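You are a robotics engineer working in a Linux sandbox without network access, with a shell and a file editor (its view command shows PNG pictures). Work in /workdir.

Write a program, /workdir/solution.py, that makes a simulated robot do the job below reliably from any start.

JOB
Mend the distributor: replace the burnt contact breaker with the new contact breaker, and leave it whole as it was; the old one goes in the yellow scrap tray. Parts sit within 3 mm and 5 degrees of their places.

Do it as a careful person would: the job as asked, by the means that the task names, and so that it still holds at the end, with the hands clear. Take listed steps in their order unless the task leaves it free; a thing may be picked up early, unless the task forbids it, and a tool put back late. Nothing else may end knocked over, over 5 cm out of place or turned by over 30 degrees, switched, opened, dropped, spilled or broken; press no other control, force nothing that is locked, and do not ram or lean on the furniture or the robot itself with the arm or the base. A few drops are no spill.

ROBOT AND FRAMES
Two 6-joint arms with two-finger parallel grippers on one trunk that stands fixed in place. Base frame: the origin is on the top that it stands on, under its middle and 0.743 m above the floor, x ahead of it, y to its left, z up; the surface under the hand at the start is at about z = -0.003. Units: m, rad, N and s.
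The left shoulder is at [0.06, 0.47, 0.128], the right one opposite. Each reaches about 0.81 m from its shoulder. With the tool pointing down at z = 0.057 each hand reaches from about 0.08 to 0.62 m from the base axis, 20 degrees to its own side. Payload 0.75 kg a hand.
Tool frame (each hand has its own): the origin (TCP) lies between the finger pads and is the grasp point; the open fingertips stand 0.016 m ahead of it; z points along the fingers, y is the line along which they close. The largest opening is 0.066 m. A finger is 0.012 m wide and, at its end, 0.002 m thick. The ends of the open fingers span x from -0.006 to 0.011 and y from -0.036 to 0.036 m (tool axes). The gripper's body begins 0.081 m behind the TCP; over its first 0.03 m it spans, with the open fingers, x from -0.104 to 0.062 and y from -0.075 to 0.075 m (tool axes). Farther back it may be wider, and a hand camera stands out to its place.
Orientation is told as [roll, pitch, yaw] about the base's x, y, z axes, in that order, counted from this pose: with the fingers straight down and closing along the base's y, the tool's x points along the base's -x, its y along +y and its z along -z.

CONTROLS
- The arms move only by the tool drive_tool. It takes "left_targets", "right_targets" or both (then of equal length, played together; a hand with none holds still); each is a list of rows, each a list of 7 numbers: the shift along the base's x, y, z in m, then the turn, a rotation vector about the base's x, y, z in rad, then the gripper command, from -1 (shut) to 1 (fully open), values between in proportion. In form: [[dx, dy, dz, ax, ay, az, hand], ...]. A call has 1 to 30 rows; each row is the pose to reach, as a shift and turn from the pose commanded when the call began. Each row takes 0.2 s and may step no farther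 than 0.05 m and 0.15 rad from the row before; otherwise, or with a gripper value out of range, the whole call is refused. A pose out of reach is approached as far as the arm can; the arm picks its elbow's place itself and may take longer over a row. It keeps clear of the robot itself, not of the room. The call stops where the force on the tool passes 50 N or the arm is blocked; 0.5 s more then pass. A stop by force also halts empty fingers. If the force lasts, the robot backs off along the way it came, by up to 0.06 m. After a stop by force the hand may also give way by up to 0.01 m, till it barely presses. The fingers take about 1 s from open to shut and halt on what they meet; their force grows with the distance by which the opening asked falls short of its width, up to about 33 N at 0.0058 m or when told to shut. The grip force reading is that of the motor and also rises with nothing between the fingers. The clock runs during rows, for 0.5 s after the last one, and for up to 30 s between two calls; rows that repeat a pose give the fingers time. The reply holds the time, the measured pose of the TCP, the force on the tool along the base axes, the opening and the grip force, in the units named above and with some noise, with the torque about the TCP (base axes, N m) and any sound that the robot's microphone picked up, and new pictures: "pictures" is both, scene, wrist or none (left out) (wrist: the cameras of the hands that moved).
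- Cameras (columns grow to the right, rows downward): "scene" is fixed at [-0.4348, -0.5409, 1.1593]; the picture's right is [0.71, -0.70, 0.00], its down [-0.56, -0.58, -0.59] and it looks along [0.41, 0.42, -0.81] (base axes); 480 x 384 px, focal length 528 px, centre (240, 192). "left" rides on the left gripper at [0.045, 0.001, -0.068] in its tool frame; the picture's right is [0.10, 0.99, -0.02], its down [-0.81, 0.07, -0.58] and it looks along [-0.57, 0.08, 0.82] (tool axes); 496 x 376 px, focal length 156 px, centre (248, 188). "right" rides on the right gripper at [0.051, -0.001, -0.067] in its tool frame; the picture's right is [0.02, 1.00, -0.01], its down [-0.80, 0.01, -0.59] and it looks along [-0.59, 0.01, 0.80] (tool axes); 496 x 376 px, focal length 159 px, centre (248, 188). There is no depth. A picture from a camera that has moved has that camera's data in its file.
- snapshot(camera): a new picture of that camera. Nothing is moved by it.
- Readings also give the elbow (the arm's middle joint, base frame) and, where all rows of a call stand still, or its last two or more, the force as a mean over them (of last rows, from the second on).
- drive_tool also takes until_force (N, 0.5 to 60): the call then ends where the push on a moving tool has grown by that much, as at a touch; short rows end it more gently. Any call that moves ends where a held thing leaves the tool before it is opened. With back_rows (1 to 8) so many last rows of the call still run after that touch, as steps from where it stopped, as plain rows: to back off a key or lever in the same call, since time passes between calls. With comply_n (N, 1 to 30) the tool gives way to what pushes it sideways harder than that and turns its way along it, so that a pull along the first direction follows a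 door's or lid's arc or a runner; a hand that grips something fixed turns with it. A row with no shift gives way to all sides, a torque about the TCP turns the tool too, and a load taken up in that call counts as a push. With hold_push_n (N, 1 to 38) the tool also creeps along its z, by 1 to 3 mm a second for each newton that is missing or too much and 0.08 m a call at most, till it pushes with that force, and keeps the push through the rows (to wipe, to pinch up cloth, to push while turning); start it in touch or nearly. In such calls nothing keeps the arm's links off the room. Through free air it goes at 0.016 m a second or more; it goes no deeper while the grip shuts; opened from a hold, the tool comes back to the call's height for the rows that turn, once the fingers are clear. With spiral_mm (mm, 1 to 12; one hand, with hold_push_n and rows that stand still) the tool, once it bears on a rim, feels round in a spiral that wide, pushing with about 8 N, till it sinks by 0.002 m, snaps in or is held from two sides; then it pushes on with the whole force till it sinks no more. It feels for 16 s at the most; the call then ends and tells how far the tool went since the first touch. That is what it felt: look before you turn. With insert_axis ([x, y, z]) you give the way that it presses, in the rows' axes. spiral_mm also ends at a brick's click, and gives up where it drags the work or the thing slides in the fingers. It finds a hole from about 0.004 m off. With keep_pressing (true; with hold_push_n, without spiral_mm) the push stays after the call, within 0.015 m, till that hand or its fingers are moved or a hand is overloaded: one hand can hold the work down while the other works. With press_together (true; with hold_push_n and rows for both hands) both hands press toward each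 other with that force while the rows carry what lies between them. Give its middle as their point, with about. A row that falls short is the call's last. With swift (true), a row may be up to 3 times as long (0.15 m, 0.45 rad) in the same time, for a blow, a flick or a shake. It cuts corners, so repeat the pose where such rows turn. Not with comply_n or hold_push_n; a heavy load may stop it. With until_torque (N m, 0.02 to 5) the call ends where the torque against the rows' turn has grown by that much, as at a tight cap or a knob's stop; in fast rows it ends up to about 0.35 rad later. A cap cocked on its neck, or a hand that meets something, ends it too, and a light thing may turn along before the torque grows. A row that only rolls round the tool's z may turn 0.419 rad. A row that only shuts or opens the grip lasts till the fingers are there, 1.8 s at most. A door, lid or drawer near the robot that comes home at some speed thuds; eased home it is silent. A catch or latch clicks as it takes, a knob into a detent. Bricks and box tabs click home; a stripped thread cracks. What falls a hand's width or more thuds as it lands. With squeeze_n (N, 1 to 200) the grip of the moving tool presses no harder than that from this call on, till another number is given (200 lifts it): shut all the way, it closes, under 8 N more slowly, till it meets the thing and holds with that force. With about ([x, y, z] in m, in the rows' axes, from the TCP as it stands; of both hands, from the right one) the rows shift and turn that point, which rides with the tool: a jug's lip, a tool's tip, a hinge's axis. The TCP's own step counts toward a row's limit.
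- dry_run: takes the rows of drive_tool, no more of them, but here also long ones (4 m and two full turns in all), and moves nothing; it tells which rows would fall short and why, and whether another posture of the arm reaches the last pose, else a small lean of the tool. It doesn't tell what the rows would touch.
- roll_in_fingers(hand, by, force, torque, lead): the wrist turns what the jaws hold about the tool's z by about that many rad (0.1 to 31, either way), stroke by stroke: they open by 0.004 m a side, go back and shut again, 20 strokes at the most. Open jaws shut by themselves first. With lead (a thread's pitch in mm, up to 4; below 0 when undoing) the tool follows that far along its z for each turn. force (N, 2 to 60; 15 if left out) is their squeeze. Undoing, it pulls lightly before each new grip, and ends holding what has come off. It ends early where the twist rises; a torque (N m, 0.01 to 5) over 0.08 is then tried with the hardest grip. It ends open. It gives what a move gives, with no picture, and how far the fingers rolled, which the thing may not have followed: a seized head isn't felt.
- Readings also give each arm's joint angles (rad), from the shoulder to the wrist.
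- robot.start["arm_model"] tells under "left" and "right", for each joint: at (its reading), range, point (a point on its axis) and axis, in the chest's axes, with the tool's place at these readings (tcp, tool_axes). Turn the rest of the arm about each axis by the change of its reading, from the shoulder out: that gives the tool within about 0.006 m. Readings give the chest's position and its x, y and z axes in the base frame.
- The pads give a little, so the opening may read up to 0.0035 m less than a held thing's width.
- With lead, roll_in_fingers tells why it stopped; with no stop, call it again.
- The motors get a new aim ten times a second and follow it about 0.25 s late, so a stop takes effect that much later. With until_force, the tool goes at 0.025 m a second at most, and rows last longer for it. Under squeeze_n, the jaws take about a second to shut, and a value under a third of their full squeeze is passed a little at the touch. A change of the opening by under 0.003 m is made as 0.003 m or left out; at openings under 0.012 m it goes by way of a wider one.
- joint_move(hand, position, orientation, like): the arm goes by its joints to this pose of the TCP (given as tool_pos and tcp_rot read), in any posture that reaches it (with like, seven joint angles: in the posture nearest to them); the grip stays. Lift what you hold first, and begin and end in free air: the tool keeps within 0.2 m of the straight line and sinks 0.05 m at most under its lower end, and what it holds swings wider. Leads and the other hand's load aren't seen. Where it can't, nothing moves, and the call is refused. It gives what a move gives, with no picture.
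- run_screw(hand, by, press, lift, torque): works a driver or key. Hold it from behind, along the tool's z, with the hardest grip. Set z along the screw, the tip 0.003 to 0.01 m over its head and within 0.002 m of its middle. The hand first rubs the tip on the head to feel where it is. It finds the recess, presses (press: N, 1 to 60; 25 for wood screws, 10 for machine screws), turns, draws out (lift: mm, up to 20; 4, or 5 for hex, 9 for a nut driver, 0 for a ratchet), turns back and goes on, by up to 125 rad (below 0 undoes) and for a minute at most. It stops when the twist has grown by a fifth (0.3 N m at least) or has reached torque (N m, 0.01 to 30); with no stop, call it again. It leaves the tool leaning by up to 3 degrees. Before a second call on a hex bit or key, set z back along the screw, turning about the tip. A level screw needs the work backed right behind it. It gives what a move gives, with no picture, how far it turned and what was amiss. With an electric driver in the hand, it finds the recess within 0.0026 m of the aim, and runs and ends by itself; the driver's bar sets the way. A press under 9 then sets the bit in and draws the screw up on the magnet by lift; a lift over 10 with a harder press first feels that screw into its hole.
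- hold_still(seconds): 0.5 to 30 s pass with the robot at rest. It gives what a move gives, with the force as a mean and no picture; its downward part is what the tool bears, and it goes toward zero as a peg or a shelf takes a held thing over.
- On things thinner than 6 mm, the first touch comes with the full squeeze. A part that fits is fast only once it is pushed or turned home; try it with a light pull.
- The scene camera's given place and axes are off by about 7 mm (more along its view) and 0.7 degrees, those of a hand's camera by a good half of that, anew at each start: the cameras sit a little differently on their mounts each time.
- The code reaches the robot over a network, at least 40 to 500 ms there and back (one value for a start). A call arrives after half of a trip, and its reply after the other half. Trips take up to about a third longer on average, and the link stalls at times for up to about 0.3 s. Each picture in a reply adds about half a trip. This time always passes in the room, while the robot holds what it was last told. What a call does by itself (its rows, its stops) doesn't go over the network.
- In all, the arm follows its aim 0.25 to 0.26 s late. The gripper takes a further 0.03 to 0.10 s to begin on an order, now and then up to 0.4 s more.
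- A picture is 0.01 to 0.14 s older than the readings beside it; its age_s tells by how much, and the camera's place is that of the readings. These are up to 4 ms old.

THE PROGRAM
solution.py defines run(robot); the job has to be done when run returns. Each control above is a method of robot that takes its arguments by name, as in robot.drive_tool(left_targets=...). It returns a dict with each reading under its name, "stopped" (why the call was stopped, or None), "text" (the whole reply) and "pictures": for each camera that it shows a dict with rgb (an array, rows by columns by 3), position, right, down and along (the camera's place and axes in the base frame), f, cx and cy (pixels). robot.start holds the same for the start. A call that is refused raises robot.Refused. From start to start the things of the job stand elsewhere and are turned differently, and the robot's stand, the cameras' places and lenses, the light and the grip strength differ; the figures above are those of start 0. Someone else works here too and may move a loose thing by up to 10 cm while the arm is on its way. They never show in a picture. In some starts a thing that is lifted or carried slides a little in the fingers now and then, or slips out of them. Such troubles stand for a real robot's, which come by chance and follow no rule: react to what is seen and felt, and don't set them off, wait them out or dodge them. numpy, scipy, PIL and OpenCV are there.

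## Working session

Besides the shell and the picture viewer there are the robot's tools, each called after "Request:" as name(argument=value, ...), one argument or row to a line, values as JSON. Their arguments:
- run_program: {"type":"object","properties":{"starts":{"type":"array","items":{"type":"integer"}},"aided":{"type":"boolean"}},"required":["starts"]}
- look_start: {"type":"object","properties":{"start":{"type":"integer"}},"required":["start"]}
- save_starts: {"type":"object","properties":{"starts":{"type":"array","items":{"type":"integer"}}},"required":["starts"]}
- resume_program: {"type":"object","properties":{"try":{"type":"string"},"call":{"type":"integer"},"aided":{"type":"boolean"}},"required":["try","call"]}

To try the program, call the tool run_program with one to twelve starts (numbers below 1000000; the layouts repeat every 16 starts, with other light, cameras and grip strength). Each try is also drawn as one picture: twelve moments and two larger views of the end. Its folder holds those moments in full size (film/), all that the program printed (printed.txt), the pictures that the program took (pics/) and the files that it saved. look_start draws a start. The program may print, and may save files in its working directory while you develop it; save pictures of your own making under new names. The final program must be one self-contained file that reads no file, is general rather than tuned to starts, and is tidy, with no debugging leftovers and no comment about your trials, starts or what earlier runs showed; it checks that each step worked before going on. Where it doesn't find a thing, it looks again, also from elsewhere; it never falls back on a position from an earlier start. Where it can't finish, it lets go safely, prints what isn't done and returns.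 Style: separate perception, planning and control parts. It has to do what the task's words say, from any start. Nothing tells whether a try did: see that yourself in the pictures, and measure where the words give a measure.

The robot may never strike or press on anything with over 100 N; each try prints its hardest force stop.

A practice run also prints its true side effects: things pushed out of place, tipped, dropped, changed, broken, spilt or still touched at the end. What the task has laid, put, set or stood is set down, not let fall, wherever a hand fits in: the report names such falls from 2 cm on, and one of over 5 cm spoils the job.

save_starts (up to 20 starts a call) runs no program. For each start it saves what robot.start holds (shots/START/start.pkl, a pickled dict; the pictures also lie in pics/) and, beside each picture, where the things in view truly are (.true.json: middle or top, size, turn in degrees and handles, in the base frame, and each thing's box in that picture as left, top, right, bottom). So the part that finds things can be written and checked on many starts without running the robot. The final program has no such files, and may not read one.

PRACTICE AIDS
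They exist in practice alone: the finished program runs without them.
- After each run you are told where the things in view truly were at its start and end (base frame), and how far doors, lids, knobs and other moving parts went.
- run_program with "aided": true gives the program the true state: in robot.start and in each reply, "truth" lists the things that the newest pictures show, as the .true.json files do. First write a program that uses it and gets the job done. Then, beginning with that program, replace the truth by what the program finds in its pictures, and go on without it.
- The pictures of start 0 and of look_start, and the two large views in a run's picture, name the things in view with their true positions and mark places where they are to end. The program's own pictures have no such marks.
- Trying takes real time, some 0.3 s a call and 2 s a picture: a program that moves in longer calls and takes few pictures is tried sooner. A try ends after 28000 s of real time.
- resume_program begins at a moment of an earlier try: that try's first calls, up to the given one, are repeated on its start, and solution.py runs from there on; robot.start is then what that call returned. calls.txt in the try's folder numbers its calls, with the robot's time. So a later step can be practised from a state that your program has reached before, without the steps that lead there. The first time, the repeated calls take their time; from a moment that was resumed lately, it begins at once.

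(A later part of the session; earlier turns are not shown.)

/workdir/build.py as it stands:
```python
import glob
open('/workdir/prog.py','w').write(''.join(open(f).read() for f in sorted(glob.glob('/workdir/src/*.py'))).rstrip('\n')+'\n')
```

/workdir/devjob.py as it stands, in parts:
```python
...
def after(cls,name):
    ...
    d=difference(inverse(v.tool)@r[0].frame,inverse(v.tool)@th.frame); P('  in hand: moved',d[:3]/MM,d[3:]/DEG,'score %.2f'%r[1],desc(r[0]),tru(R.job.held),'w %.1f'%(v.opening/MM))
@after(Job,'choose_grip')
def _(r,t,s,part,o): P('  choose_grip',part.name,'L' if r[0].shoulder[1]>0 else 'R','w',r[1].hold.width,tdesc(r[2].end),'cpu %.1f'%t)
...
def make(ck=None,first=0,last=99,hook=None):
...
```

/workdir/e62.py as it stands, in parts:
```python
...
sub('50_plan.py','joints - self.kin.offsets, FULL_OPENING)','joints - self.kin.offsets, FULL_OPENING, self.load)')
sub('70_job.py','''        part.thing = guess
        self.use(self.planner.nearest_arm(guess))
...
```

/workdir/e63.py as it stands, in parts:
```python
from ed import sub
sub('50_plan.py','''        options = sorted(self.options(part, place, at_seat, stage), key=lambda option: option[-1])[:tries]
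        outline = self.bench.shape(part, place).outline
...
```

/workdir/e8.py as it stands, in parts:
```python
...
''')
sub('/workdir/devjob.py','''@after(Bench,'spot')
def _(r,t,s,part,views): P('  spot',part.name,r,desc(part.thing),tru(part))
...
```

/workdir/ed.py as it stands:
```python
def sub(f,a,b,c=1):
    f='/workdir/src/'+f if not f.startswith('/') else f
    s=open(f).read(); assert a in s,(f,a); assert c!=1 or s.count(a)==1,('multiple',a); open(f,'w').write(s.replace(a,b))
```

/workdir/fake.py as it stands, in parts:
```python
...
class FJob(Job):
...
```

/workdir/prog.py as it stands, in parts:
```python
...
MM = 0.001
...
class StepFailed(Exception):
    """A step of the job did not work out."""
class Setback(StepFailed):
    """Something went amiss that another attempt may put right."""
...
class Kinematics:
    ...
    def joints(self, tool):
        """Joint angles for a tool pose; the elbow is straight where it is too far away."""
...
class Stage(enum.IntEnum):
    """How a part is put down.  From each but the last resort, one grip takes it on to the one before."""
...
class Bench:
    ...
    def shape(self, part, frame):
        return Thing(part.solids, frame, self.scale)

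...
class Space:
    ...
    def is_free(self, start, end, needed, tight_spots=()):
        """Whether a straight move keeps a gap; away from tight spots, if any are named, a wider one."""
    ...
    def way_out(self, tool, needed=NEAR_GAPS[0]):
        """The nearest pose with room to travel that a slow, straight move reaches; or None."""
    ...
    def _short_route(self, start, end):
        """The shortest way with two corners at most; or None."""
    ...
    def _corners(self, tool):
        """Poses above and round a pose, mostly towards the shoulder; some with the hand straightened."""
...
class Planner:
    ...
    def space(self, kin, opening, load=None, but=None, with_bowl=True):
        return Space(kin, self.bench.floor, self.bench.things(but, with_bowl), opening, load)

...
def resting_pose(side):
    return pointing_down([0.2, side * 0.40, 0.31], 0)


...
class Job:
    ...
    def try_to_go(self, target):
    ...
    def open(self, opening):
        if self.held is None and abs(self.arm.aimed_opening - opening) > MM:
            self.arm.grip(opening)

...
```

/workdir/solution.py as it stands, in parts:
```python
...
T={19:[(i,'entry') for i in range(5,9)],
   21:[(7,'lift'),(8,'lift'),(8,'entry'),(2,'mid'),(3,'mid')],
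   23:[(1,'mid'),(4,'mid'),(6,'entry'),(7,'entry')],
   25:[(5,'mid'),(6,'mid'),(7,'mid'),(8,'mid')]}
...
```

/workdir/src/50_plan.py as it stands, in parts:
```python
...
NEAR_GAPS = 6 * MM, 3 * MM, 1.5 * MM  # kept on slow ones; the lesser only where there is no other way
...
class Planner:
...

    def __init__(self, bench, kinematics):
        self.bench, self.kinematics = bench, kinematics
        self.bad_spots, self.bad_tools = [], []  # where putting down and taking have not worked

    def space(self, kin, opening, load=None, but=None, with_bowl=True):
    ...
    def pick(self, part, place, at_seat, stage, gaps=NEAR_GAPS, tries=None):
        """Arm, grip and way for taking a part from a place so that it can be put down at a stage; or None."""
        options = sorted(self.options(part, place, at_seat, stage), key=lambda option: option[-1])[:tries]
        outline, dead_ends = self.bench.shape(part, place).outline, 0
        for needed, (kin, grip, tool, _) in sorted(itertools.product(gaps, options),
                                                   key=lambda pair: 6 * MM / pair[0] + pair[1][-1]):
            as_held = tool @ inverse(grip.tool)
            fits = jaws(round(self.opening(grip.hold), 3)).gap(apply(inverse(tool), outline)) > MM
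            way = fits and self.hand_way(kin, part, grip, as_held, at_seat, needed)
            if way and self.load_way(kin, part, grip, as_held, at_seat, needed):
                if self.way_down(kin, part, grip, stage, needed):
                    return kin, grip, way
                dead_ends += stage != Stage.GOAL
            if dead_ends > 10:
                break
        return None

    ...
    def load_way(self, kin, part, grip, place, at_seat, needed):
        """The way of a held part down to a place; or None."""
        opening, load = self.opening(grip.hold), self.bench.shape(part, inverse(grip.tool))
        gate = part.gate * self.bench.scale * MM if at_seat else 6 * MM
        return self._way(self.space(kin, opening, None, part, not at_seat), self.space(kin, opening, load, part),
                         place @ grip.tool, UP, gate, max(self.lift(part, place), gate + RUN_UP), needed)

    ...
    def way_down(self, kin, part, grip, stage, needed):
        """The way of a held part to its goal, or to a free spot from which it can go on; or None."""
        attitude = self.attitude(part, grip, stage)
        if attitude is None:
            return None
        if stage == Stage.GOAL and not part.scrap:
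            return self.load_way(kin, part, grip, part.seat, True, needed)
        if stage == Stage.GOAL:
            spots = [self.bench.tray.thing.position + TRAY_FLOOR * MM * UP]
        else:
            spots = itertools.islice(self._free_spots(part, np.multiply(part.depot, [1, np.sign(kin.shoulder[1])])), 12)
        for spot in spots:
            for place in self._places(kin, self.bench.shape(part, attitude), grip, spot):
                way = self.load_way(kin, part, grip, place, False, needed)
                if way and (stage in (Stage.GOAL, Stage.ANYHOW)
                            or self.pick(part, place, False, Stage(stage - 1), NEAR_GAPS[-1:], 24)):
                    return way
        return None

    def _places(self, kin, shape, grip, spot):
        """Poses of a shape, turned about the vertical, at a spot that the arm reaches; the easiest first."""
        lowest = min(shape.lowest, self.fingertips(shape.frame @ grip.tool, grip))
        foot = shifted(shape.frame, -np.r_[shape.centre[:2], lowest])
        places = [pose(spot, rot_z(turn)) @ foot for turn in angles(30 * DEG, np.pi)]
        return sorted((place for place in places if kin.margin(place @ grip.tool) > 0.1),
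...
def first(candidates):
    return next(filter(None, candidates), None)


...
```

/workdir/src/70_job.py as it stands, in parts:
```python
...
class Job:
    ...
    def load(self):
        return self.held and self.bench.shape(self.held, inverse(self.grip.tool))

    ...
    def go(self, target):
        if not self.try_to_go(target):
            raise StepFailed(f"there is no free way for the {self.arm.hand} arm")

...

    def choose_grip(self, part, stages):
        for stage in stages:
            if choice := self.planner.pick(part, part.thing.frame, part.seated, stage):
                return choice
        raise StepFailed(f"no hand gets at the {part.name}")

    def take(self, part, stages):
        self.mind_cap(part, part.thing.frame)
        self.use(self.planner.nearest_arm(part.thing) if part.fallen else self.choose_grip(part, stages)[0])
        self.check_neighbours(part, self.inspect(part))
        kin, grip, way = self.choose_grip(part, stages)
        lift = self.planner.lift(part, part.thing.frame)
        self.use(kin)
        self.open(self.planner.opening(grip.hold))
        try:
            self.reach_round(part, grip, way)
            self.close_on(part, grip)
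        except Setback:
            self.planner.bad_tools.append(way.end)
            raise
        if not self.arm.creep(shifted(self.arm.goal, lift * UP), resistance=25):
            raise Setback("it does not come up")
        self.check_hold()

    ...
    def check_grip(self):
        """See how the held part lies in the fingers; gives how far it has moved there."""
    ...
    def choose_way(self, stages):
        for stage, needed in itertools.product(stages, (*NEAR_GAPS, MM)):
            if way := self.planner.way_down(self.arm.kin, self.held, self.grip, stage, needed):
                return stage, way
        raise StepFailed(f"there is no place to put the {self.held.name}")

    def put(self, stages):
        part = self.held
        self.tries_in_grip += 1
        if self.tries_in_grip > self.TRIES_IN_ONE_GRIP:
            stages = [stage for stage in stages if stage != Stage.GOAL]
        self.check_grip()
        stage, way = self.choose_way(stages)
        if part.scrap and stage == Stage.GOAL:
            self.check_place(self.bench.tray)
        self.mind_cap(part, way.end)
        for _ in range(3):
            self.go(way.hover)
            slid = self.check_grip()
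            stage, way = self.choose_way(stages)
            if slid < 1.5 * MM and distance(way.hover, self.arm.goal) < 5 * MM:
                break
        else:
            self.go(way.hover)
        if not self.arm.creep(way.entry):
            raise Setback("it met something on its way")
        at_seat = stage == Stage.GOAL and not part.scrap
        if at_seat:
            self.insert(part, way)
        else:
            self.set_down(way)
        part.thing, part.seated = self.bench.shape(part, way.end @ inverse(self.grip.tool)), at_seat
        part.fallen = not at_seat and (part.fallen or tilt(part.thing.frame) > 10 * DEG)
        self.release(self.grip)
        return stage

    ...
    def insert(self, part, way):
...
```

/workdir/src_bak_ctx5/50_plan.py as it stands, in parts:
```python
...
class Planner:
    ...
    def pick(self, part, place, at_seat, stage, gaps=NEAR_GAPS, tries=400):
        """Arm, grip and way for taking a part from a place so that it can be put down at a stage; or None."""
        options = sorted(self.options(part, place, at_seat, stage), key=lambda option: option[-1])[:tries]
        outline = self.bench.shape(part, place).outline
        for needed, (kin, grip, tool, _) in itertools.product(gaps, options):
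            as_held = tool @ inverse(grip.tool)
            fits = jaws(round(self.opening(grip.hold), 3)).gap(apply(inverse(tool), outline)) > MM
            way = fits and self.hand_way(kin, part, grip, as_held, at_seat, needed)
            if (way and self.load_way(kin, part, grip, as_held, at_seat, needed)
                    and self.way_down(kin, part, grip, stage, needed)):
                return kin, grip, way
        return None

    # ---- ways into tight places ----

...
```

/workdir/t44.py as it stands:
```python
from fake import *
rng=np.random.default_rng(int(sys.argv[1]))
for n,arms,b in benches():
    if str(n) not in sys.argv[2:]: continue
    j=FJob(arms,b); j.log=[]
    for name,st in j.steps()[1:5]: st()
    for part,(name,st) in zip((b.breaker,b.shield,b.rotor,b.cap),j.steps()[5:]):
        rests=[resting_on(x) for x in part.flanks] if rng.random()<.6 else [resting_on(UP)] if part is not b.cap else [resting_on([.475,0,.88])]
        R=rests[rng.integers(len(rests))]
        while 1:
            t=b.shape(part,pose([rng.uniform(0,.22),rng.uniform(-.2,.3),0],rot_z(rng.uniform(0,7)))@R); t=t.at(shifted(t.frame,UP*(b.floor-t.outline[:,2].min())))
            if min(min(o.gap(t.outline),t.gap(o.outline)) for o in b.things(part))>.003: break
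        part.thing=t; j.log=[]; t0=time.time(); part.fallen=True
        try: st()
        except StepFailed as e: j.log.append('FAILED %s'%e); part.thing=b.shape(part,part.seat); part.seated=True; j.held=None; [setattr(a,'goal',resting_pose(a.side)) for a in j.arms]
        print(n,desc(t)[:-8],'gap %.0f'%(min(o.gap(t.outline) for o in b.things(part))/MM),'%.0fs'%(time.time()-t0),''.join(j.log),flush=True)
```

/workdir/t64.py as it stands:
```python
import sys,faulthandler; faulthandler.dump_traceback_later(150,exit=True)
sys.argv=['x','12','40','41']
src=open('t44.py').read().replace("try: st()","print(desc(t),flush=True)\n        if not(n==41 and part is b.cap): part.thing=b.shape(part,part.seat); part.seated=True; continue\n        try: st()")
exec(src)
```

```bash
cd /workdir && cat > e64.py <<'EOF'
from ed import sub
sub('50_plan.py','''        outline, dead_ends = self.bench.shape(part, place).outline, 0
''','''        outline = self.bench.shape(part, place).outline
''')
sub('50_plan.py','''            if way and self.load_way(kin, part, grip, as_held, at_seat, needed):
                if self.way_down(kin, part, grip, stage, needed):
                    return kin, grip, way
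                dead_ends += stage != Stage.GOAL
            if dead_ends > 10:
                break
''','''            if (way and self.load_way(kin, part, grip, as_held, at_seat, needed)
                    and self.way_down(kin, part, grip, stage, needed)):
                return kin, grip, way
            if self.places_tried > self.MOST_PLACES:
                break
''')
sub('50_plan.py','''                way = self.load_way(kin, part, grip, place, False, needed)
                if way and (stage in (Stage.GOAL, Stage.ANYHOW)
                            or self.pick(part, place, False, Stage(stage - 1), NEAR_GAPS[-1:], 24)):
                    return way
        return None
''','''                way = self.load_way(kin, part, grip, place, False, needed)
                if way and (stage in (Stage.GOAL, Stage.ANYHOW) or self._leads_on(part, place, stage)):
                    return way
                if self.places_tried > self.MOST_PLACES:
                    return None
        return None

    def _leads_on(self, part, place, stage):
        self.places_tried += 1
        return self.pick(part, place, False, Stage(stage - 1), NEAR_GAPS[-1:], 24)
''')
sub('50_plan.py','''    def __init__(self, bench, kinematics):
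        self.bench, self.kinematics = bench, kinematics
        self.bad_spots, self.bad_tools = [], []  # where putting down and taking have not worked
''','''    MOST_PLACES = 60  # for putting a part down, that one search thinks through

    def __init__(self, bench, kinematics):
        self.bench, self.kinematics = bench, kinematics
        self.bad_spots, self.bad_tools = [], []  # where putting down and taking have not worked
        self.places_tried = 0

    def choose_grip(self, part, stages):
        """Arm, grip and way for taking a part, so that it gets to the best of these stages."""
        for stage in stages:
            self.places_tried = 0
            if choice := self.pick(part, part.thing.frame, part.seated, stage):
                return choice
        raise StepFailed(f"no hand gets at the {part.name}")

    def choose_way(self, kin, part, grip, stages):
        """The best of these stages at which a held part can be put down, and the way there."""
        for stage, needed in itertools.product(stages, (*NEAR_GAPS, MM)):
            self.places_tried = 0
            if way := self.way_down(kin, part, grip, stage, needed):
                return stage, way
        raise StepFailed(f"there is no place to put the {part.name}")
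''')
sub('70_job.py','''    def choose_grip(self, part, stages):
        for stage in stages:
            if choice := self.planner.pick(part, part.thing.frame, part.seated, stage):
                return choice
        raise StepFailed(f"no hand gets at the {part.name}")

''','')
sub('70_job.py','self.choose_grip(','self.planner.choose_grip(',2)
sub('70_job.py','''        for stage, needed in itertools.product(stages, (*NEAR_GAPS, MM)):
            if way := self.planner.way_down(self.arm.kin, self.held, self.grip, stage, needed):
                return stage, way
        raise StepFailed(f"there is no place to put the {self.held.name}")
''','''        return self.planner.choose_way(self.arm.kin, self.held, self.grip, stages)
''')
sub('/workdir/devjob.py',"@after(Job,'choose_grip')","@after(Planner,'choose_grip')")
EOF
python e64.py; python build.py; python t64.py 2>&1 | tail -3 | cut -c1-600
```

```text
Thread 0x00007ff813341780 (most recent call first):
  <invalid frame>
```

```bash
cd /workdir && cat > t64.py <<'EOF'
import sys,signal,traceback
def h(*a): print(''.join(j.log)); traceback.print_stack(a[1],limit=12); sys.exit()
signal.signal(signal.SIGALRM,h); signal.alarm(100)
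sys.argv=['x','12','40','41']
src=open('t44.py').read().replace("try: st()","if not(n==41 and part is b.cap): part.thing=b.shape(part,part.seat); part.seated=True; continue\n        try: st()")
exec(src)
EOF
python t64.py 2>&1 | grep -v "^    " | cut -c1-600
```

```text
  File "/workdir/prog.py", line 2144, in put
  File "/workdir/fake.py", line 39, in choose_way
  File "/workdir/prog.py", line 2136, in choose_way
  File "/workdir/prog.py", line 1506, in choose_way
  File "/workdir/prog.py", line 1651, in way_down
  File "/workdir/prog.py", line 1659, in _leads_on
  File "/workdir/prog.py", line 1566, in pick
  File "/workdir/prog.py", line 1555, in options
  File "/workdir/prog.py", line 1555, in <genexpr>
  File "/workdir/prog.py", line 206, in margin
  File "/workdir/prog.py", line 191, in joints
  File "/workdir/prog.py", line 53, in rot_z
cap[l w54 l2 r-18 h0]
```

```bash
cd /workdir && cat > e65.py <<'EOF'
from ed import sub
sub('50_plan.py','''        for stage, needed in itertools.product(stages, (*NEAR_GAPS, MM)):
            self.places_tried = 0
            if way := self.way_down(kin, part, grip, stage, needed):
''','''        for stage in stages:
            self.places_tried = 0
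            if way := first(self.way_down(kin, part, grip, stage, needed) for needed in (*NEAR_GAPS, MM)):
''')
sub('70_job.py','''            slid = self.check_grip()
            stage, way = self.choose_way(stages)
''','''            slid = self.check_grip()
            stage, way = self.choose_way(list(Stage)[stage:])
''')
EOF
python e65.py; python build.py; sed -i 's/else \[resting_on(\[.475,0,.88\])\]/else [resting_on(x) for x in part.flanks]/' t44.py; export OMP_NUM_THREADS=1; timeout 560 python t44.py 21 32 33 34 35 36 37 38 39 40 41 42 43 44 45 46 47 > o1.txt 2>&1 & timeout 560 python t44.py 22 32 33 34 35 36 37 38 39 40 41 42 43 44 45 46 47 > o2.txt 2>&1; wait; cat o1.txt o2.txt | grep -c gap;  grep -h "FAILED\|Error\|>4" o1.txt o2.txt | cut -c1-250
```

```text
94
36 [177.09  44.05  20.24] yaw 86.1 tilt 180.0 gap 10 15s FAILED no hand gets at the new breaker
38 [184.19 140.99   5.47] yaw -176.3 tilt 90.0 gap 6 6s FAILED no hand gets at the new breaker
34 [ 73.81 145.37  45.29] yaw 49.7 tilt 110.3 gap 9 14s cap[l w54 l60 r-21 h8]>1(189,285 l60 r-155 h0) FAILED there is no free way for the left arm
```

```bash
cd /workdir && cat > t64.py <<'EOF'
import sys
sys.argv=['x','22','32','33','34']
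src=open('t44.py').read().replace("try: st()","if not(n==34 and part is b.cap): part.thing=b.shape(part,part.seat); part.seated=True; continue\n        try: st()")
import fake
from fake import *
def go(s,T):
    if not s.try_to_go(T):
        sp=s.planner.space(s.arm.kin,s.arm.opening,s.load); k=s.arm.kin; g=s.arm.goal
        w=sp.way_out(g); print('from',g[:3,3],k.joints(g),sp.gap(g),w is not None and (w[:3,3],sp.gap(w)),'to',T[:3,3],k.joints(T),sp.gap(T))
        r=resting_pose(1); print(bool(sp._short_route(w,r)),bool(sp._short_route(r,T)))
        for c in sp._corners(T)[::4]: print(c[:3,3],k.joints(c),round(sp.gap(c),3),sp.is_free(T,c,.01),sp.is_free(c,r,.01))
        raise StepFailed('x')
FJob.go=go
exec(src)
EOF
python t64.py 2>&1 | cut -c1-300
```

```text
from [0.02 0.11 0.05] [-2.09  0.74  1.59  0.84  1.56 -0.33] 0.009913028234451627 (array([0.02, 0.10, 0.05]), np.float64(0.013874136922646378)) to [0.19 0.29 0.08] [-1.55  0.39  2.06  0.68  1.56 -2.67] 0.02692040742925447
False True
[0.15 0.33 0.08] [-1.68  0.28  2.24  0.58  1.56 -2.77] 0.005 False True
[0.17 0.33 0.08] [-1.60  0.28  2.24  0.64  1.53 -2.73] 0.005 False True
[0.22 0.33 0.10] [-1.43  0.23  2.18  0.77  1.54 -2.58] 0.028 True True
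[0.15 0.33 0.14] [-1.68  0.10  2.18  0.59  1.76 -2.64] 0.028 True True
[0.17 0.33 0.14] [-1.60  0.10  2.18  0.65  1.73 -2.59] 0.041 True True
[0.22 0.33 0.19] [-1.43  0.02  2.06  0.79  1.78 -2.35] 0.044 True True
[0.15 0.33 0.25] [-1.68 -0.09  1.95  0.68  2.10 -2.37] 0.044 True True
[0.22 0.33 0.31] [-1.43 -0.10  1.75  0.91  2.07 -2.01] 0.044 True True
[0.19 0.29 0.22] [-0.96 -0.25  1.84  0.00  1.55  0.00] 0.044 True True
[0.13 0.37 0.30] [-0.96 -0.53  1.74  0.00  1.93 -0.00] 0.044 True True
34 [ 73.81 145.37  45.29] yaw 49.7 tilt 110.3 gap 9 19s cap[l w54 l60 r-21 h8]>1(189,285 l60 r-155 h0) FAILED x
```

```bash
cd /workdir && python - <<'EOF'
from ed import sub
sub('70_job.py','''raise StepFailed(f"there is no free way for the {self.arm.hand} arm")''','''raise Setback(f"there is no free way for the {self.arm.hand} arm")''')
EOF
python build.py; export OMP_NUM_THREADS=1; python fake.py 32 33 34 35 36 37 38 39 > o1.txt 2>&1 & python fake.py 40 41 42 43 44 45 46 47 > o2.txt 2>&1; wait; cat o1.txt o2.txt | cut -c1-50; grep -h "FAILED\|Error" o1.txt o2.txt; cat > solution.py <<'EOF'
import sys; sys.path.insert(0,'/workdir')
import devjob
run=devjob.make()
EOF
cat > summ.py <<'EOF'
"""one line per aided run: final true misses of the seated parts"""
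import sys,glob,re,dev,numpy as np,os
for d in sorted(glob.glob('runs/%s_start*'%sys.argv[1])):
    run=os.path.basename(d); first={}; last={}; fmax=0
    for n,name,k,r in dev.load(run):
        for t in r.get('truth') or []: first.setdefault(t['name'],t); last[t['name']]=t
        for h in('left','right'): fmax=max(fmax,np.linalg.norm(r.get(h+'_contact_force',[0])))
    o=[]
    for a,b in(('contact breaker','burnt contact breaker'),('dust shield',)*2,('rotor arm',)*2,('distributor cap',)*2):
        if a in last and b in first: o.append('%s %.0fmm %+.0f/%d'%(a.split()[-1][:3],1000*np.linalg.norm(np.subtract(last[a]['centre'],first[b]['centre'])),(last[a]['yaw']-first[b]['yaw']+180)%360-180,last[a]['tilt']))
    print(run,' | '.join(o),'fmax %.0f'%fmax)
EOF
python summ.py 028; df -h /workdir | tail -1; du -sh runs
```

```text
32 21s fast 11.0 m in 109, slow 1.16 cap[l w54 l0 
33 16s fast 10.2 m in 115, slow 1.15 cap[l w54 l0 
    !! views 2
34 26s fast 10.2 m in 113, slow 1.17 cap[l w54 l0 
35 17s fast 11.4 m in 120, slow 1.10 cap[l w54 l0 
36 26s fast 11.3 m in 119, slow 1.32 cap[l w54 l0 
37 23s fast 11.3 m in 125, slow 1.21 cap[l w54 l0 
38 43s fast 12.2 m in 134, slow 1.29 cap[l w54 l0 
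39 24s fast 11.9 m in 127, slow 1.12 cap[l w54 l0 
40 23s fast 10.5 m in 115, slow 1.16 cap[l w54 l0 
41 22s fast 10.5 m in 120, slow 1.19 cap[l w54 l0 
42 18s fast 10.8 m in 122, slow 1.13 cap[l w54 l0 
43 18s fast 10.0 m in 116, slow 1.16 cap[l w54 l0 
45 20s fast 10.8 m in 123, slow 1.19 cap[l w54 l0 
46 23s fast 11.4 m in 124, slow 1.14 cap[l w54 l0 
47 22s fast 10.6 m in 116, slow 1.16 cap[l w54 l0 
44 36s fast 12.1 m in 133, slow 1.28 cap[l w54 l0 
028_start12 bre 0mm +0/0 | shi 1mm +0/0 | arm 0mm +1/0 | cap 0mm +1/0 fmax 24
028_start14 bre 0mm +2/0 | shi 0mm +0/0 | arm 0mm +0/0 | cap 0mm +0/0 fmax 30
028_start15 bre 0mm +0/0 | shi 1mm +0/0 | arm 0mm +0/0 | cap 0mm +0/0 fmax 25
028_start6 bre 0mm -1/0 | shi 1mm +1/0 | arm 0mm -1/0 | cap 0mm +0/0 fmax 24
/dev/vda        252G   32G   51G  39% /
29G	runs
```

```bash
cd /workdir && du -sh runs/028_start6/* | sort -h | tail -5; rm -f runs/01[6-9]_*/ck_*.pkl runs/02[0-6]_*/ck_*.pkl; du -sh runs
```

```text
128M	runs/028_start6/ck_536_s6.pkl
128M	runs/028_start6/ck_616_s7.pkl
128M	runs/028_start6/ck_64_s1.pkl
128M	runs/028_start6/ck_708_s8.pkl
128M	runs/028_start6/ck_817_s9.pkl
19G	runs
```

Request:
run_program(
  starts=[100,101,102,103,104,105,106,107,108,109,112,113],
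  aided=true,
)

```text
start 100: the program ran to its end; ended at 1269 s after 822 calls; force stops 0; side effects: none; picture: runs/031_start100/film.png
truly, at the start (base frame, m): contact breaker middle [0.047, 0.082, 0.01], turned 55.0 degrees; distributor cap middle [0.114, 0.022, 0.147], turned -92.0 degrees; yellow scrap tray top [0.036, -0.207, 0.004], turned -77.0 degrees; distributor leaflet middle [0.304, 0.024, 0.135], turned -99.0 degrees; scrap tray middle [0.036, -0.207, 0.012], turned -77.0 degrees; mainshaft leaflet middle [0.55, 0.011, 0.135], turned 88.0 degrees
truly, at the end (base frame, m): distributor cap middle [0.114, 0.022, 0.147], turned -92.0 degrees; burnt contact breaker middle [0.036, -0.206, 0.013], turned 0.0 degrees; yellow scrap tray top [0.036, -0.207, 0.004], turned -77.0 degrees; scrap tray middle [0.036, -0.207, 0.012], turned -77.0 degrees; distributor leaflet middle [0.304, 0.024, 0.135], turned -99.0 degrees
#821 The distributor is mended. calls 822 t 1268 real 1053 s

start 101: the program ran to its end; ended at 1093 s after 757 calls; force stops 0; side effects: none; picture: runs/031_start101/film.png
truly, at the start (base frame, m): contact breaker middle [0.208, -0.047, 0.008], turned 27.0 degrees; distributor cap middle [0.135, 0.011, 0.144], turned -86.0 degrees; yellow scrap tray top [0.193, -0.262, 0.003], turned -93.0 degrees; scrap tray middle [0.193, -0.262, 0.012], turned -93.0 degrees; distributor leaflet middle [0.345, -0.002, 0.128], turned -88.0 degrees
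truly, at the end (base frame, m): distributor cap middle [0.135, 0.011, 0.144], turned -86.0 degrees; burnt contact breaker middle [0.196, -0.257, 0.013], turned -30.0 degrees; yellow scrap tray top [0.193, -0.262, 0.003], turned -93.0 degrees; scrap tray middle [0.193, -0.262, 0.012], turned -93.0 degrees
#756 The distributor is mended. calls 757 t 1093 real 926 s

start 102: the program did not end by itself; ended at 243 s after 149 calls; force stops 0; side effects: none; picture: runs/031_start102/film.png
truly, at the start (base frame, m): contact breaker middle [0.045, 0.059, 0.007], turned 3.0 degrees; distributor cap middle [0.143, 0.056, 0.14], turned -90.0 degrees; yellow scrap tray top [0.139, -0.22, 0.002], turned -91.0 degrees; distributor leaflet middle [0.336, 0.087, 0.122], turned -95.0 degrees; scrap tray middle [0.139, -0.22, 0.01], turned -91.0 degrees; mainshaft leaflet middle [0.606, 0.055, 0.122], turned 91.0 degrees
truly, at the end (base frame, m): contact breaker middle [0.045, 0.059, 0.007], turned 3.0 degrees; dust shield middle [0.143, 0.056, 0.112], turned -90.0 degrees; rotor arm middle [0.142, 0.05, 0.139], turned -90.0 degrees; distributor cap middle [0.187, 0.286, 0.041], turned -60.0 degrees; yellow scrap tray top [0.139, -0.22, 0.002], turned -91.0 degrees; distributor leaflet middle [0.336, 0.087, 0.122], turned -95.0 degrees; scrap tray middle [0.139, -0.22, 0.01], turned -91.0 degrees

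start 103: the program ran to its end; ended at 1301 s after 754 calls; force stops 0; side effects: none; picture: runs/031_start103/film.png
truly, at the start (base frame, m): contact breaker middle [0.171, 0.11, 0.003], turned -116.0 degrees; distributor cap middle [0.096, 0.056, 0.13], turned -90.0 degrees; yellow scrap tray top [0.131, -0.111, -0.001], turned -3.0 degrees; distributor leaflet middle [0.314, -0.004, 0.126], turned -91.0 degrees; mainshaft leaflet middle [0.532, 0.053, 0.126], turned 90.0 degrees
truly, at the end (base frame, m): distributor cap middle [0.096, 0.056, 0.13], turned -91.0 degrees; burnt contact breaker middle [0.128, -0.112, 0.008], turned -180.0 degrees; yellow scrap tray top [0.131, -0.111, -0.001], turned -3.0 degrees; scrap tray middle [0.131, -0.111, 0.007], turned -3.0 degrees
#753 The distributor is mended. calls 754 t 1301 real 1055 s

start 104: the program ran to its end; ended at 485 s after 196 calls; force stops 0; side effects: none; picture: runs/031_start104/film.png
truly, at the start (base frame, m): contact breaker middle [0.192, -0.02, 0.0], turned 101.0 degrees; distributor cap middle [0.13, 0.079, 0.128], turned -90.0 degrees; yellow scrap tray top [0.162, -0.17, -0.005], turned -97.0 degrees; distributor leaflet middle [0.354, 0.081, 0.122], turned -90.0 degrees; scrap tray middle [0.162, -0.17, 0.003], turned -97.0 degrees; mainshaft leaflet middle [0.573, 0.06, 0.122], turned 90.0 degrees
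truly, at the end (base frame, m): contact breaker middle [0.192, -0.02, 0.0], turned 101.0 degrees; dust shield middle [0.13, 0.079, 0.102], turned -90.0 degrees; rotor arm middle [0.13, 0.073, 0.128], turned -90.0 degrees; distributor cap middle [0.309, 0.365, 0.025], turned 170.0 degrees; yellow scrap tray top [0.162, -0.17, -0.005], turned -97.0 degrees; scrap tray middle [0.162, -0.17, 0.003], turned -97.0 degrees; distributor leaflet middle [0.354, 0.081, 0.122], turned -90.0 degrees
#116 cap: the left arm stopped in row 5 (left hand): the held thing left the tool; the commanded pose is now the measured one; trying again | #194 Stopped: no hand gets at the cap. Not done: take off the cap, take off the rotor arm, take off the dust shield, put the burnt breaker in the tray, fit the new breaker, put the dust shield back, put the rotor arm back, put the cap back, see that the burnt breaker is still in the tray. calls 196 t 485 real 563 s

start 105: the program ran to its end; ended at 1455 s after 920 calls; force stops 0; side effects: none; picture: runs/031_start105/film.png
truly, at the start (base frame, m): contact breaker middle [0.185, 0.156, 0.004], turned -152.0 degrees; distributor cap middle [0.112, 0.074, 0.125], turned -95.0 degrees; distributor leaflet middle [0.325, -0.002, 0.129], turned -94.0 degrees
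truly, at the end (base frame, m): distributor cap middle [0.112, 0.074, 0.125], turned -94.0 degrees; burnt contact breaker middle [0.061, -0.127, 0.008], turned -1.0 degrees; yellow scrap tray top [0.06, -0.129, -0.001], turned 177.0 degrees; scrap tray middle [0.06, -0.129, 0.008], turned 177.0 degrees
#392 new breaker: it has been moved; trying again | #406 new breaker: the new breaker is not where it should be; trying again | #526 new breaker: the hand met something on its way; trying again | #655 dust shield: it caught before its seat; trying again | #671 dust shield: it caught before its seat; trying again | #772 rotor arm: it caught before its seat; trying again | #918 The distributor is mended. calls 920 t 1455 real 1161 s

start 106: the program ran to its end; ended at 1406 s after 919 calls; force stops 0; side effects: none; picture: runs/031_start106/film.png
truly, at the start (base frame, m): contact breaker middle [0.134, -0.15, 0.005], turned 138.0 degrees; distributor cap middle [0.116, 0.023, 0.126], turned -92.0 degrees; yellow scrap tray top [0.134, -0.244, 0.0], turned -94.0 degrees; distributor leaflet middle [0.318, -0.11, 0.119], turned -99.0 degrees; scrap tray middle [0.134, -0.244, 0.009], turned -94.0 degrees
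truly, at the end (base frame, m): contact breaker middle [0.105, -0.122, 0.005], turned -1.0 degrees; dust shield middle [0.068, 0.267, 0.008], turned -119.0 degrees; rotor arm middle [0.189, 0.165, 0.006], turned -61.0 degrees; distributor cap middle [0.224, 0.283, 0.036], turned -61.0 degrees; burnt contact breaker middle [0.136, -0.242, 0.009], turned -31.0 degrees; yellow scrap tray top [0.134, -0.244, 0.0], turned -93.0 degrees; scrap tray middle [0.134, -0.244, 0.009], turned -93.0 degrees; distributor leaflet middle [0.318, -0.11, 0.119], turned -99.0 degrees
#654 new breaker: it caught before its seat; trying again | #684 new breaker: it has slid in the fingers; trying again | #716 new breaker: it caught before its seat; trying again | #735 new breaker: the hand met something on its way; trying again | #765 new breaker: it caught before its seat; trying again | #784 new breaker: the hand met something on its way; trying again | #862 new breaker: it caught before its seat; trying again | #888 new breaker: it caught before its seat; trying again | #888 Stopped: the new breaker did not get to its place. Not done: fit the new breaker, put the dust shield back, put the rotor arm back, put the cap back, see that the burnt breaker is still in the tray. calls 919 t 1406 real 1268 s

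start 107: the program ran to its end; ended at 1396 s after 857 calls; force stops 0; side effects: none; picture: runs/031_start107/film.png
truly, at the start (base frame, m): contact breaker middle [0.086, -0.093, -0.001], turned 46.0 degrees; distributor cap middle [0.121, 0.077, 0.124], turned -88.0 degrees; yellow scrap tray top [0.162, -0.193, -0.006], turned -92.0 degrees; distributor leaflet middle [0.326, -0.011, 0.129], turned -83.0 degrees; scrap tray middle [0.162, -0.193, 0.003], turned -92.0 degrees; mainshaft leaflet middle [0.557, 0.091, 0.129], turned 92.0 degrees
truly, at the end (base frame, m): distributor cap middle [0.121, 0.077, 0.124], turned -88.0 degrees; burnt contact breaker middle [0.162, -0.193, 0.003], turned -30.0 degrees; yellow scrap tray top [0.162, -0.192, -0.006], turned -92.0 degrees; scrap tray middle [0.162, -0.192, 0.003], turned -92.0 degrees
#428 new breaker: it caught before its seat; trying again | #450 new breaker: it caught before its seat; trying again | #561 dust shield: it caught before its seat; trying again | #669 rotor arm: it caught before its seat; trying again | #682 rotor arm: it caught before its seat; trying again | #695 rotor arm: it caught before its seat; trying again | #856 The distributor is mended. calls 857 t 1396 real 1133 s

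start 108: the program ran to its end; ended at 1388 s after 820 calls; force stops 0; side effects: none; picture: runs/031_start108/film.png
truly, at the start (base frame, m): contact breaker middle [0.142, 0.019, 0.0], turned -73.0 degrees; distributor cap middle [0.083, 0.066, 0.122], turned -87.0 degrees; yellow scrap tray top [0.077, -0.185, -0.005], turned -117.0 degrees; distributor leaflet middle [0.273, 0.213, 0.116], turned -85.0 degrees; mainshaft leaflet middle [0.529, 0.103, 0.116], turned 75.0 degrees
truly, at the end (base frame, m): distributor cap middle [0.083, 0.066, 0.122], turned -87.0 degrees; burnt contact breaker middle [0.078, -0.185, 0.004], turned 0.0 degrees; yellow scrap tray top [0.077, -0.185, -0.005], turned -117.0 degrees; distributor leaflet middle [0.273, 0.213, 0.116], turned -85.0 degrees; scrap tray middle [0.077, -0.185, 0.004], turned -117.0 degrees
#819 The distributor is mended. calls 820 t 1388 real 1108 s

start 109: the program ran to its end; ended at 908 s after 512 calls; force stops 0; side effects: none; picture: runs/031_start109/film.png
truly, at the start (base frame, m): contact breaker middle [0.076, -0.092, 0.001], turned -20.0 degrees; distributor cap middle [0.143, 0.07, 0.122], turned -95.0 degrees; yellow scrap tray top [0.087, -0.174, -0.004], turned 10.0 degrees; distributor leaflet middle [0.369, 0.167, 0.119], turned -93.0 degrees; scrap tray middle [0.087, -0.174, 0.004], turned 10.0 degrees; mainshaft leaflet middle [0.578, 0.032, 0.119], turned 85.0 degrees
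truly, at the end (base frame, m): contact breaker middle [0.129, 0.071, 0.095], turned -95.0 degrees; dust shield middle [0.062, 0.268, 0.003], turned -119.0 degrees; rotor arm middle [0.199, 0.184, 0.002], turned -90.0 degrees; distributor cap middle [0.231, 0.352, 0.032], turned -59.0 degrees; burnt contact breaker middle [0.087, -0.172, 0.005], turned 0.0 degrees; yellow scrap tray top [0.087, -0.172, -0.004], turned 10.0 degrees; scrap tray middle [0.087, -0.172, 0.004], turned 10.0 degrees; distributor leaflet middle [0.369, 0.167, 0.119], turned -93.0 degrees
rt)
    ~~~~~~~~~~~^^^^^^
  File "/workdir/prog.py", line 2013, in search
    any(self.examine(part, guess) for guess in self.bench.suspects(part, views))
                                               ~~~~~~~~~~~~~~~~~~~^^^^^^^^^^^^^
  File "/workdir/devjob.py", line 18, in new
    t=time.process_time(); r=old(*a,**k)
                             ~~~^^^^^^^^
  File "/workdir/prog.py", line 1274, in suspects
    return [on_top] * part.fallen + [self.standing(part, spot, yaw) for spot in spots]
           ~~~~~~~~~^~~~~~~~~~~~~
TypeError: can't multiply sequence by non-int of type 'numpy.bool'
 real 763 s

start 112: the program ran to its end; ended at 1560 s after 976 calls; force stops 0; side effects: none; picture: runs/031_start112/film.png
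truly, at the start (base frame, m): contact breaker middle [0.006, -0.133, 0.005], turned -175.0 degrees; distributor cap middle [0.114, 0.064, 0.123], turned -89.0 degrees; yellow scrap tray top [0.147, -0.219, 0.001], turned -98.0 degrees; distributor leaflet middle [0.314, 0.116, 0.128], turned -85.0 degrees; scrap tray middle [0.147, -0.219, 0.01], turned -98.0 degrees; mainshaft leaflet middle [0.549, 0.095, 0.128], turned 95.0 degrees
truly, at the end (base frame, m): distributor cap middle [0.114, 0.064, 0.123], turned -89.0 degrees; burnt contact breaker middle [0.147, -0.216, 0.009], turned -30.0 degrees; yellow scrap tray top [0.147, -0.219, 0.001], turned -98.0 degrees; scrap tray middle [0.147, -0.219, 0.01], turned -98.0 degrees; distributor leaflet middle [0.314, 0.116, 0.128], turned -85.0 degrees
#423 new breaker: it caught before its seat; trying again | #452 new breaker: it caught before its seat; trying again | #475 new breaker: it caught before its seat; trying again | #506 new breaker: it caught before its seat; trying again | #537 new breaker: it caught before its seat; trying again | #569 new breaker: it caught before its seat; trying again | #975 The distributor is mended. calls 976 t 1560 real 1296 s

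start 113: the program ran to its end; ended at 1175 s after 772 calls; force stops 0; side effects: none; picture: runs/031_start113/film.png
truly, at the start (base frame, m): contact breaker middle [0.014, -0.219, 0.002], turned 69.0 degrees; distributor cap middle [0.148, 0.026, 0.132], turned -91.0 degrees; yellow scrap tray top [0.179, -0.251, -0.002], turned -103.0 degrees; scrap tray middle [0.179, -0.251, 0.007], turned -103.0 degrees; distributor leaflet middle [0.359, 0.054, 0.121], turned -87.0 degrees
truly, at the end (base frame, m): distributor cap middle [0.148, 0.026, 0.132], turned -91.0 degrees; burnt contact breaker middle [0.179, -0.25, 0.007], turned -31.0 degrees; yellow scrap tray top [0.179, -0.251, -0.002], turned -103.0 degrees; scrap tray middle [0.179, -0.251, 0.007], turned -103.0 degrees; distributor leaflet middle [0.359, 0.054, 0.121], turned -87.0 degrees
#433 new breaker: it caught before its seat; trying again | #771 The distributor is mended. calls 772 t 1175 real 979 s
```

```bash
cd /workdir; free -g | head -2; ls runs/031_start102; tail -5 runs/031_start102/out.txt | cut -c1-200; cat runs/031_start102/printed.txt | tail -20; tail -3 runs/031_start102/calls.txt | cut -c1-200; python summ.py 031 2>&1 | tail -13
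```

```text
               total        used        free      shared  buff/cache   available
Mem:               3           0           2           0           1           3
calls.txt
ck_132_s2.pkl
ck_64_s1.pkl
film
film.png
log.pk
out.txt
pics
printed.txt
solution.py
#146    travel l [193.60 139.06 183.71] yaw -120 lean 0 miss [-0.23 -0.21 -0.21]
#148    travel l [178.24  32.46 183.71] yaw 150 lean 0 miss [-1.18  0.18  1.15]
#149      settle 3 views [143.90  59.06 130.20] yaw -90.1 tilt 0.4 score 2.63 cpu 0.7
#149   measure rotor arm True [143.90  59.06 130.20] yaw -90.1 tilt 0.4 TRUE [142.00  50.00 128.00] yaw -90.0 tilt 0
#149   has_moved cap False TRUE [187.00 286.00  -2.00] yaw -60.0 tilt 0
147 238.9 s snapshot
148 242.9 s drive_tool
149 243.0 s snapshot
031_start100 bre 1mm +0/0 | shi 0mm +1/0 | arm 0mm +0/0 | cap 0mm +0/0 fmax 23
031_start101 bre 0mm -1/0 | shi 0mm +0/0 | arm 0mm +1/0 | cap 0mm +0/0 fmax 28
031_start102 shi 0mm +0/0 | arm 0mm +0/0 | cap 254mm +30/0 fmax 28
031_start103 bre 0mm -2/0 | shi 1mm +0/0 | arm 0mm -1/0 | cap 0mm -1/0 fmax 26
031_start104 shi 0mm +0/0 | arm 0mm +0/0 | cap 353mm -100/111 fmax 12
031_start105 bre 0mm +0/0 | shi 0mm +2/0 | arm 0mm +1/0 | cap 0mm +1/0 fmax 25
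031_start106 bre 173mm +91/0 | shi 265mm -27/0 | arm 204mm +31/0 | cap 296mm +31/0 fmax 21
031_start107 bre 0mm +1/0 | shi 1mm +2/0 | arm 0mm +1/0 | cap 0mm +0/0 fmax 25
031_start108 bre 0mm +0/0 | shi 1mm +0/0 | arm 0mm +0/0 | cap 0mm +0/0 fmax 29
031_start109 bre 0mm +0/0 | shi 234mm -24/0 | arm 178mm +5/0 | cap 309mm +36/0 fmax 18
031_start112 bre 1mm +0/0 | shi 0mm -1/0 | arm 0mm +1/0 | cap 0mm +0/0 fmax 24
031_start113 bre 0mm +1/0 | shi 0mm +3/0 | arm 0mm +1/0 | cap 0mm +0/0 fmax 20
```

```bash
cd /workdir && for r in 106 112 107; do echo == $r; grep -m1 "measure burnt" runs/031_start$r/out.txt | cut -c1-170; grep -B2 "caught before" runs/031_start$r/out.txt | grep -v "^--\|!!!!" | sed 's/in hand: moved.*score//; s/creep . -> //; s/dir \[[^]]*\]//' | cut -c1-170;  done
```

```text
== 106
#286   measure burnt breaker True [93.78 25.93 89.82] yaw -91.5 tilt 0.5 TRUE [102.00  23.00  90.00] yaw -92.0 tilt 0
#422    1.47 [ 94.59  26.03 102.66] yaw -92.0 tilt 0.4 TRUE [103.00  25.00 103.00] yaw -94.0 tilt 1 w 25.7
#424    False  miss [ 0.31 -0.24 13.69] [ 0.08 -0.24  0.06] 14.2/3 13.7/10
#456    1.50 [ 94.17  25.81 102.87] yaw -92.3 tilt 0.6 TRUE [102.00  24.00 104.00] yaw -93.0 tilt 1 w 25.7
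#458    False  miss [ 0.23 -0.25 12.98] [ 0.14 -0.02 -0.16] 14.7/2 13.0/9
#482    1.52 [ 93.90  25.50 102.93] yaw -91.5 tilt 0.5 TRUE [102.00  24.00 104.00] yaw -92.0 tilt 1 w 25.7
#484    False  miss [-0.25  0.08 13.07] [-0.04 -0.12  0.06] 13.2/4 13.1/12
#519    1.51 [ 94.34  25.68 100.41] yaw -91.5 tilt 0.7 TRUE [102.00  24.00 101.00] yaw -92.0 tilt 1 w 25.7
#521    False  miss [ 0.23 -0.10 13.13] [ 0.07  0.09 -0.24] 13.1/4 13.1/11
#574    1.56 [ 94.16  26.23 100.11] yaw -92.3 tilt 0.6 TRUE [102.00  25.00 101.00] yaw -93.0 tilt 1 w 25.7
#575    False  miss [ 0.29  0.17 13.11] [-0.04 -0.05 -0.20] 13.1/8
#651    1.50 [ 93.94  26.04 102.80] yaw -91.6 tilt 0.8 TRUE [103.00  25.00 103.00] yaw -93.0 tilt 1 w 25.7
#653    False  miss [ 0.45  1.68 14.53] [ 0.52  0.16 -0.22] 14.7/3 14.5/10
#713    1.51 [ 93.98  26.03 101.65] yaw -91.2 tilt 0.6 TRUE [103.00  25.00 102.00] yaw -94.0 tilt 0 w 24.7
#715    False  miss [-0.26 -0.88 13.33] [ 0.04 -0.04  0.10] 13.4/6 13.3/15
#762    1.52 [ 93.96  26.00 101.50] yaw -90.5 tilt 0.9 TRUE [103.00  24.00 102.00] yaw -93.0 tilt 1 w 24.5
#764    False  miss [ 0.03  0.01 13.66] [ 0.42  0.02 -0.17] 13.8/6 13.7/14
#859    1.52 [ 94.00  25.67 101.41] yaw -91.4 tilt 0.6 TRUE [103.00  24.00 102.00] yaw -93.0 tilt 1 w 25.7
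#861    False  miss [-0.07  0.06 13.96] [-0.08 -0.03 -0.01] 13.9/5 13.9/11
#885    1.51 [ 93.68  25.93 100.95] yaw -91.1 tilt 0.5 TRUE [102.00  24.00 102.00] yaw -92.0 tilt 0 w 25.7
#887    False  miss [-0.66  0.02 13.25] [ 0.00  0.08 -0.08] 13.4/6 13.3/13
== 112
#287   measure burnt breaker True [93.38 64.02 87.57] yaw -89.4 tilt 0.4 TRUE [100.00  64.00  88.00] yaw -89.0 tilt 0
#416    1.78 [93.57 63.60 99.87] yaw -89.3 tilt 0.2 TRUE [ 99.00  64.00 102.00] yaw -90.0 tilt 1 w 24.6
#422    False  miss [ 0.77 -0.02 11.76] [0.89 0.12 0.22] 12.9/1 12.1/5 12.0/7 11.9/4 11.9/5 11.8/14
#447    1.76 [93.79 64.38 96.84] yaw -89.6 tilt 0.4 TRUE [99.00 65.00 99.00] yaw -90.0 tilt 1 w 24.6
#451    False  miss [ 0.64 -0.69  9.17] [ 0.56 -0.06  0.13] 11.0/2 10.9/6 10.7/2 9.2/8
#471    1.77 [92.91 63.62 98.70] yaw -89.4 tilt 0.5 TRUE [ 98.00  65.00 101.00] yaw -90.0 tilt 1 w 24.6
#474    False  miss [ 0.72 -0.34 10.66] [ 0.03  0.14 -0.02] 11.9/2 10.8/9 10.7/12
#502    1.78 [93.75 63.54 99.80] yaw -89.4 tilt 0.4 TRUE [ 99.00  64.00 102.00] yaw -90.0 tilt 1 w 24.6
#505    False  miss [ 1.30  0.05 10.97] [ 0.33 -0.01 -0.05] 13.1/3 11.5/3 11.0/10
#534    1.79 [93.02 63.70 98.57] yaw -88.9 tilt 0.4 TRUE [ 98.00  65.00 101.00] yaw -89.0 tilt 1 w 24.6
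#536    False  miss [ 0.16  0.08 11.37] [ 0.33 -0.01  0.09] 11.8/7 11.4/11
#564    1.87 [ 93.84  64.05 100.20] yaw -89.7 tilt 0.3 TRUE [ 99.00  65.00 102.00] yaw -90.0 tilt 1 w 24.6
#568    False  miss [ 0.77 -0.03 11.43] [0.36 0.10 0.18] 13.6/1 11.6/9 11.6/3 11.4/11
== 107
#286   measure burnt breaker True [112.56  74.78  87.11] yaw -88.5 tilt 0.2 TRUE [106.00  76.00  87.00] yaw -88.0 tilt 0
#424    1.63 [113.02  75.29  99.26] yaw -88.6 tilt 0.2 TRUE [107.00  77.00  99.00] yaw -88.0 tilt 0 w 26.4
#427    False  miss [-0.12  0.16 12.89] [ 0.42  0.05 -0.03] 15.1/3 13.1/9 12.9/9
#447    1.60 [112.78  75.03  99.28] yaw -88.3 tilt 0.5 TRUE [107.00  77.00  99.00] yaw -88.0 tilt 1 w 26.4
#449    False  miss [-0.06 -0.07 12.61] [0.09 0.27 0.05] 12.7/8 12.6/10
#558    2.02 [126.99  76.26  96.07] yaw -88.7 tilt 0.3 TRUE [120.00  76.00  95.00] yaw -88.0 tilt 0 w 56.7
#560    False  miss [-0.64 -0.22  8.87] [-0.01  0.08 -0.36] 9.0/3 8.9/10
#664    1.75 [127.56  76.34 129.53] yaw -88.2 tilt 0.2 TRUE [121.00  71.00 129.00] yaw -88.0 tilt 0 w 22.0
#668    False  miss [ 0.30 -0.03 14.24] [-0.73 -0.11  0.13] 17.4/2 15.0/2 14.2/11 14.2/16
#678    1.74 [127.83  75.67 129.26] yaw -87.9 tilt 0.5 TRUE [121.00  70.00 129.00] yaw -88.0 tilt 1 w 22.0
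#681    False  miss [-0.54 -0.67 14.98] [-0.21  0.12  0.13] 15.7/2 15.0/10 15.0/17
#691    1.77 [127.67  76.03 129.32] yaw -88.0 tilt 0.3 TRUE [121.00  70.00 129.00] yaw -88.0 tilt 1 w 22.0
#694    False  miss [-0.25 -0.30 14.53] [-0.47 -0.19 -0.03] 17.0/1 16.2/2 14.5/12
```

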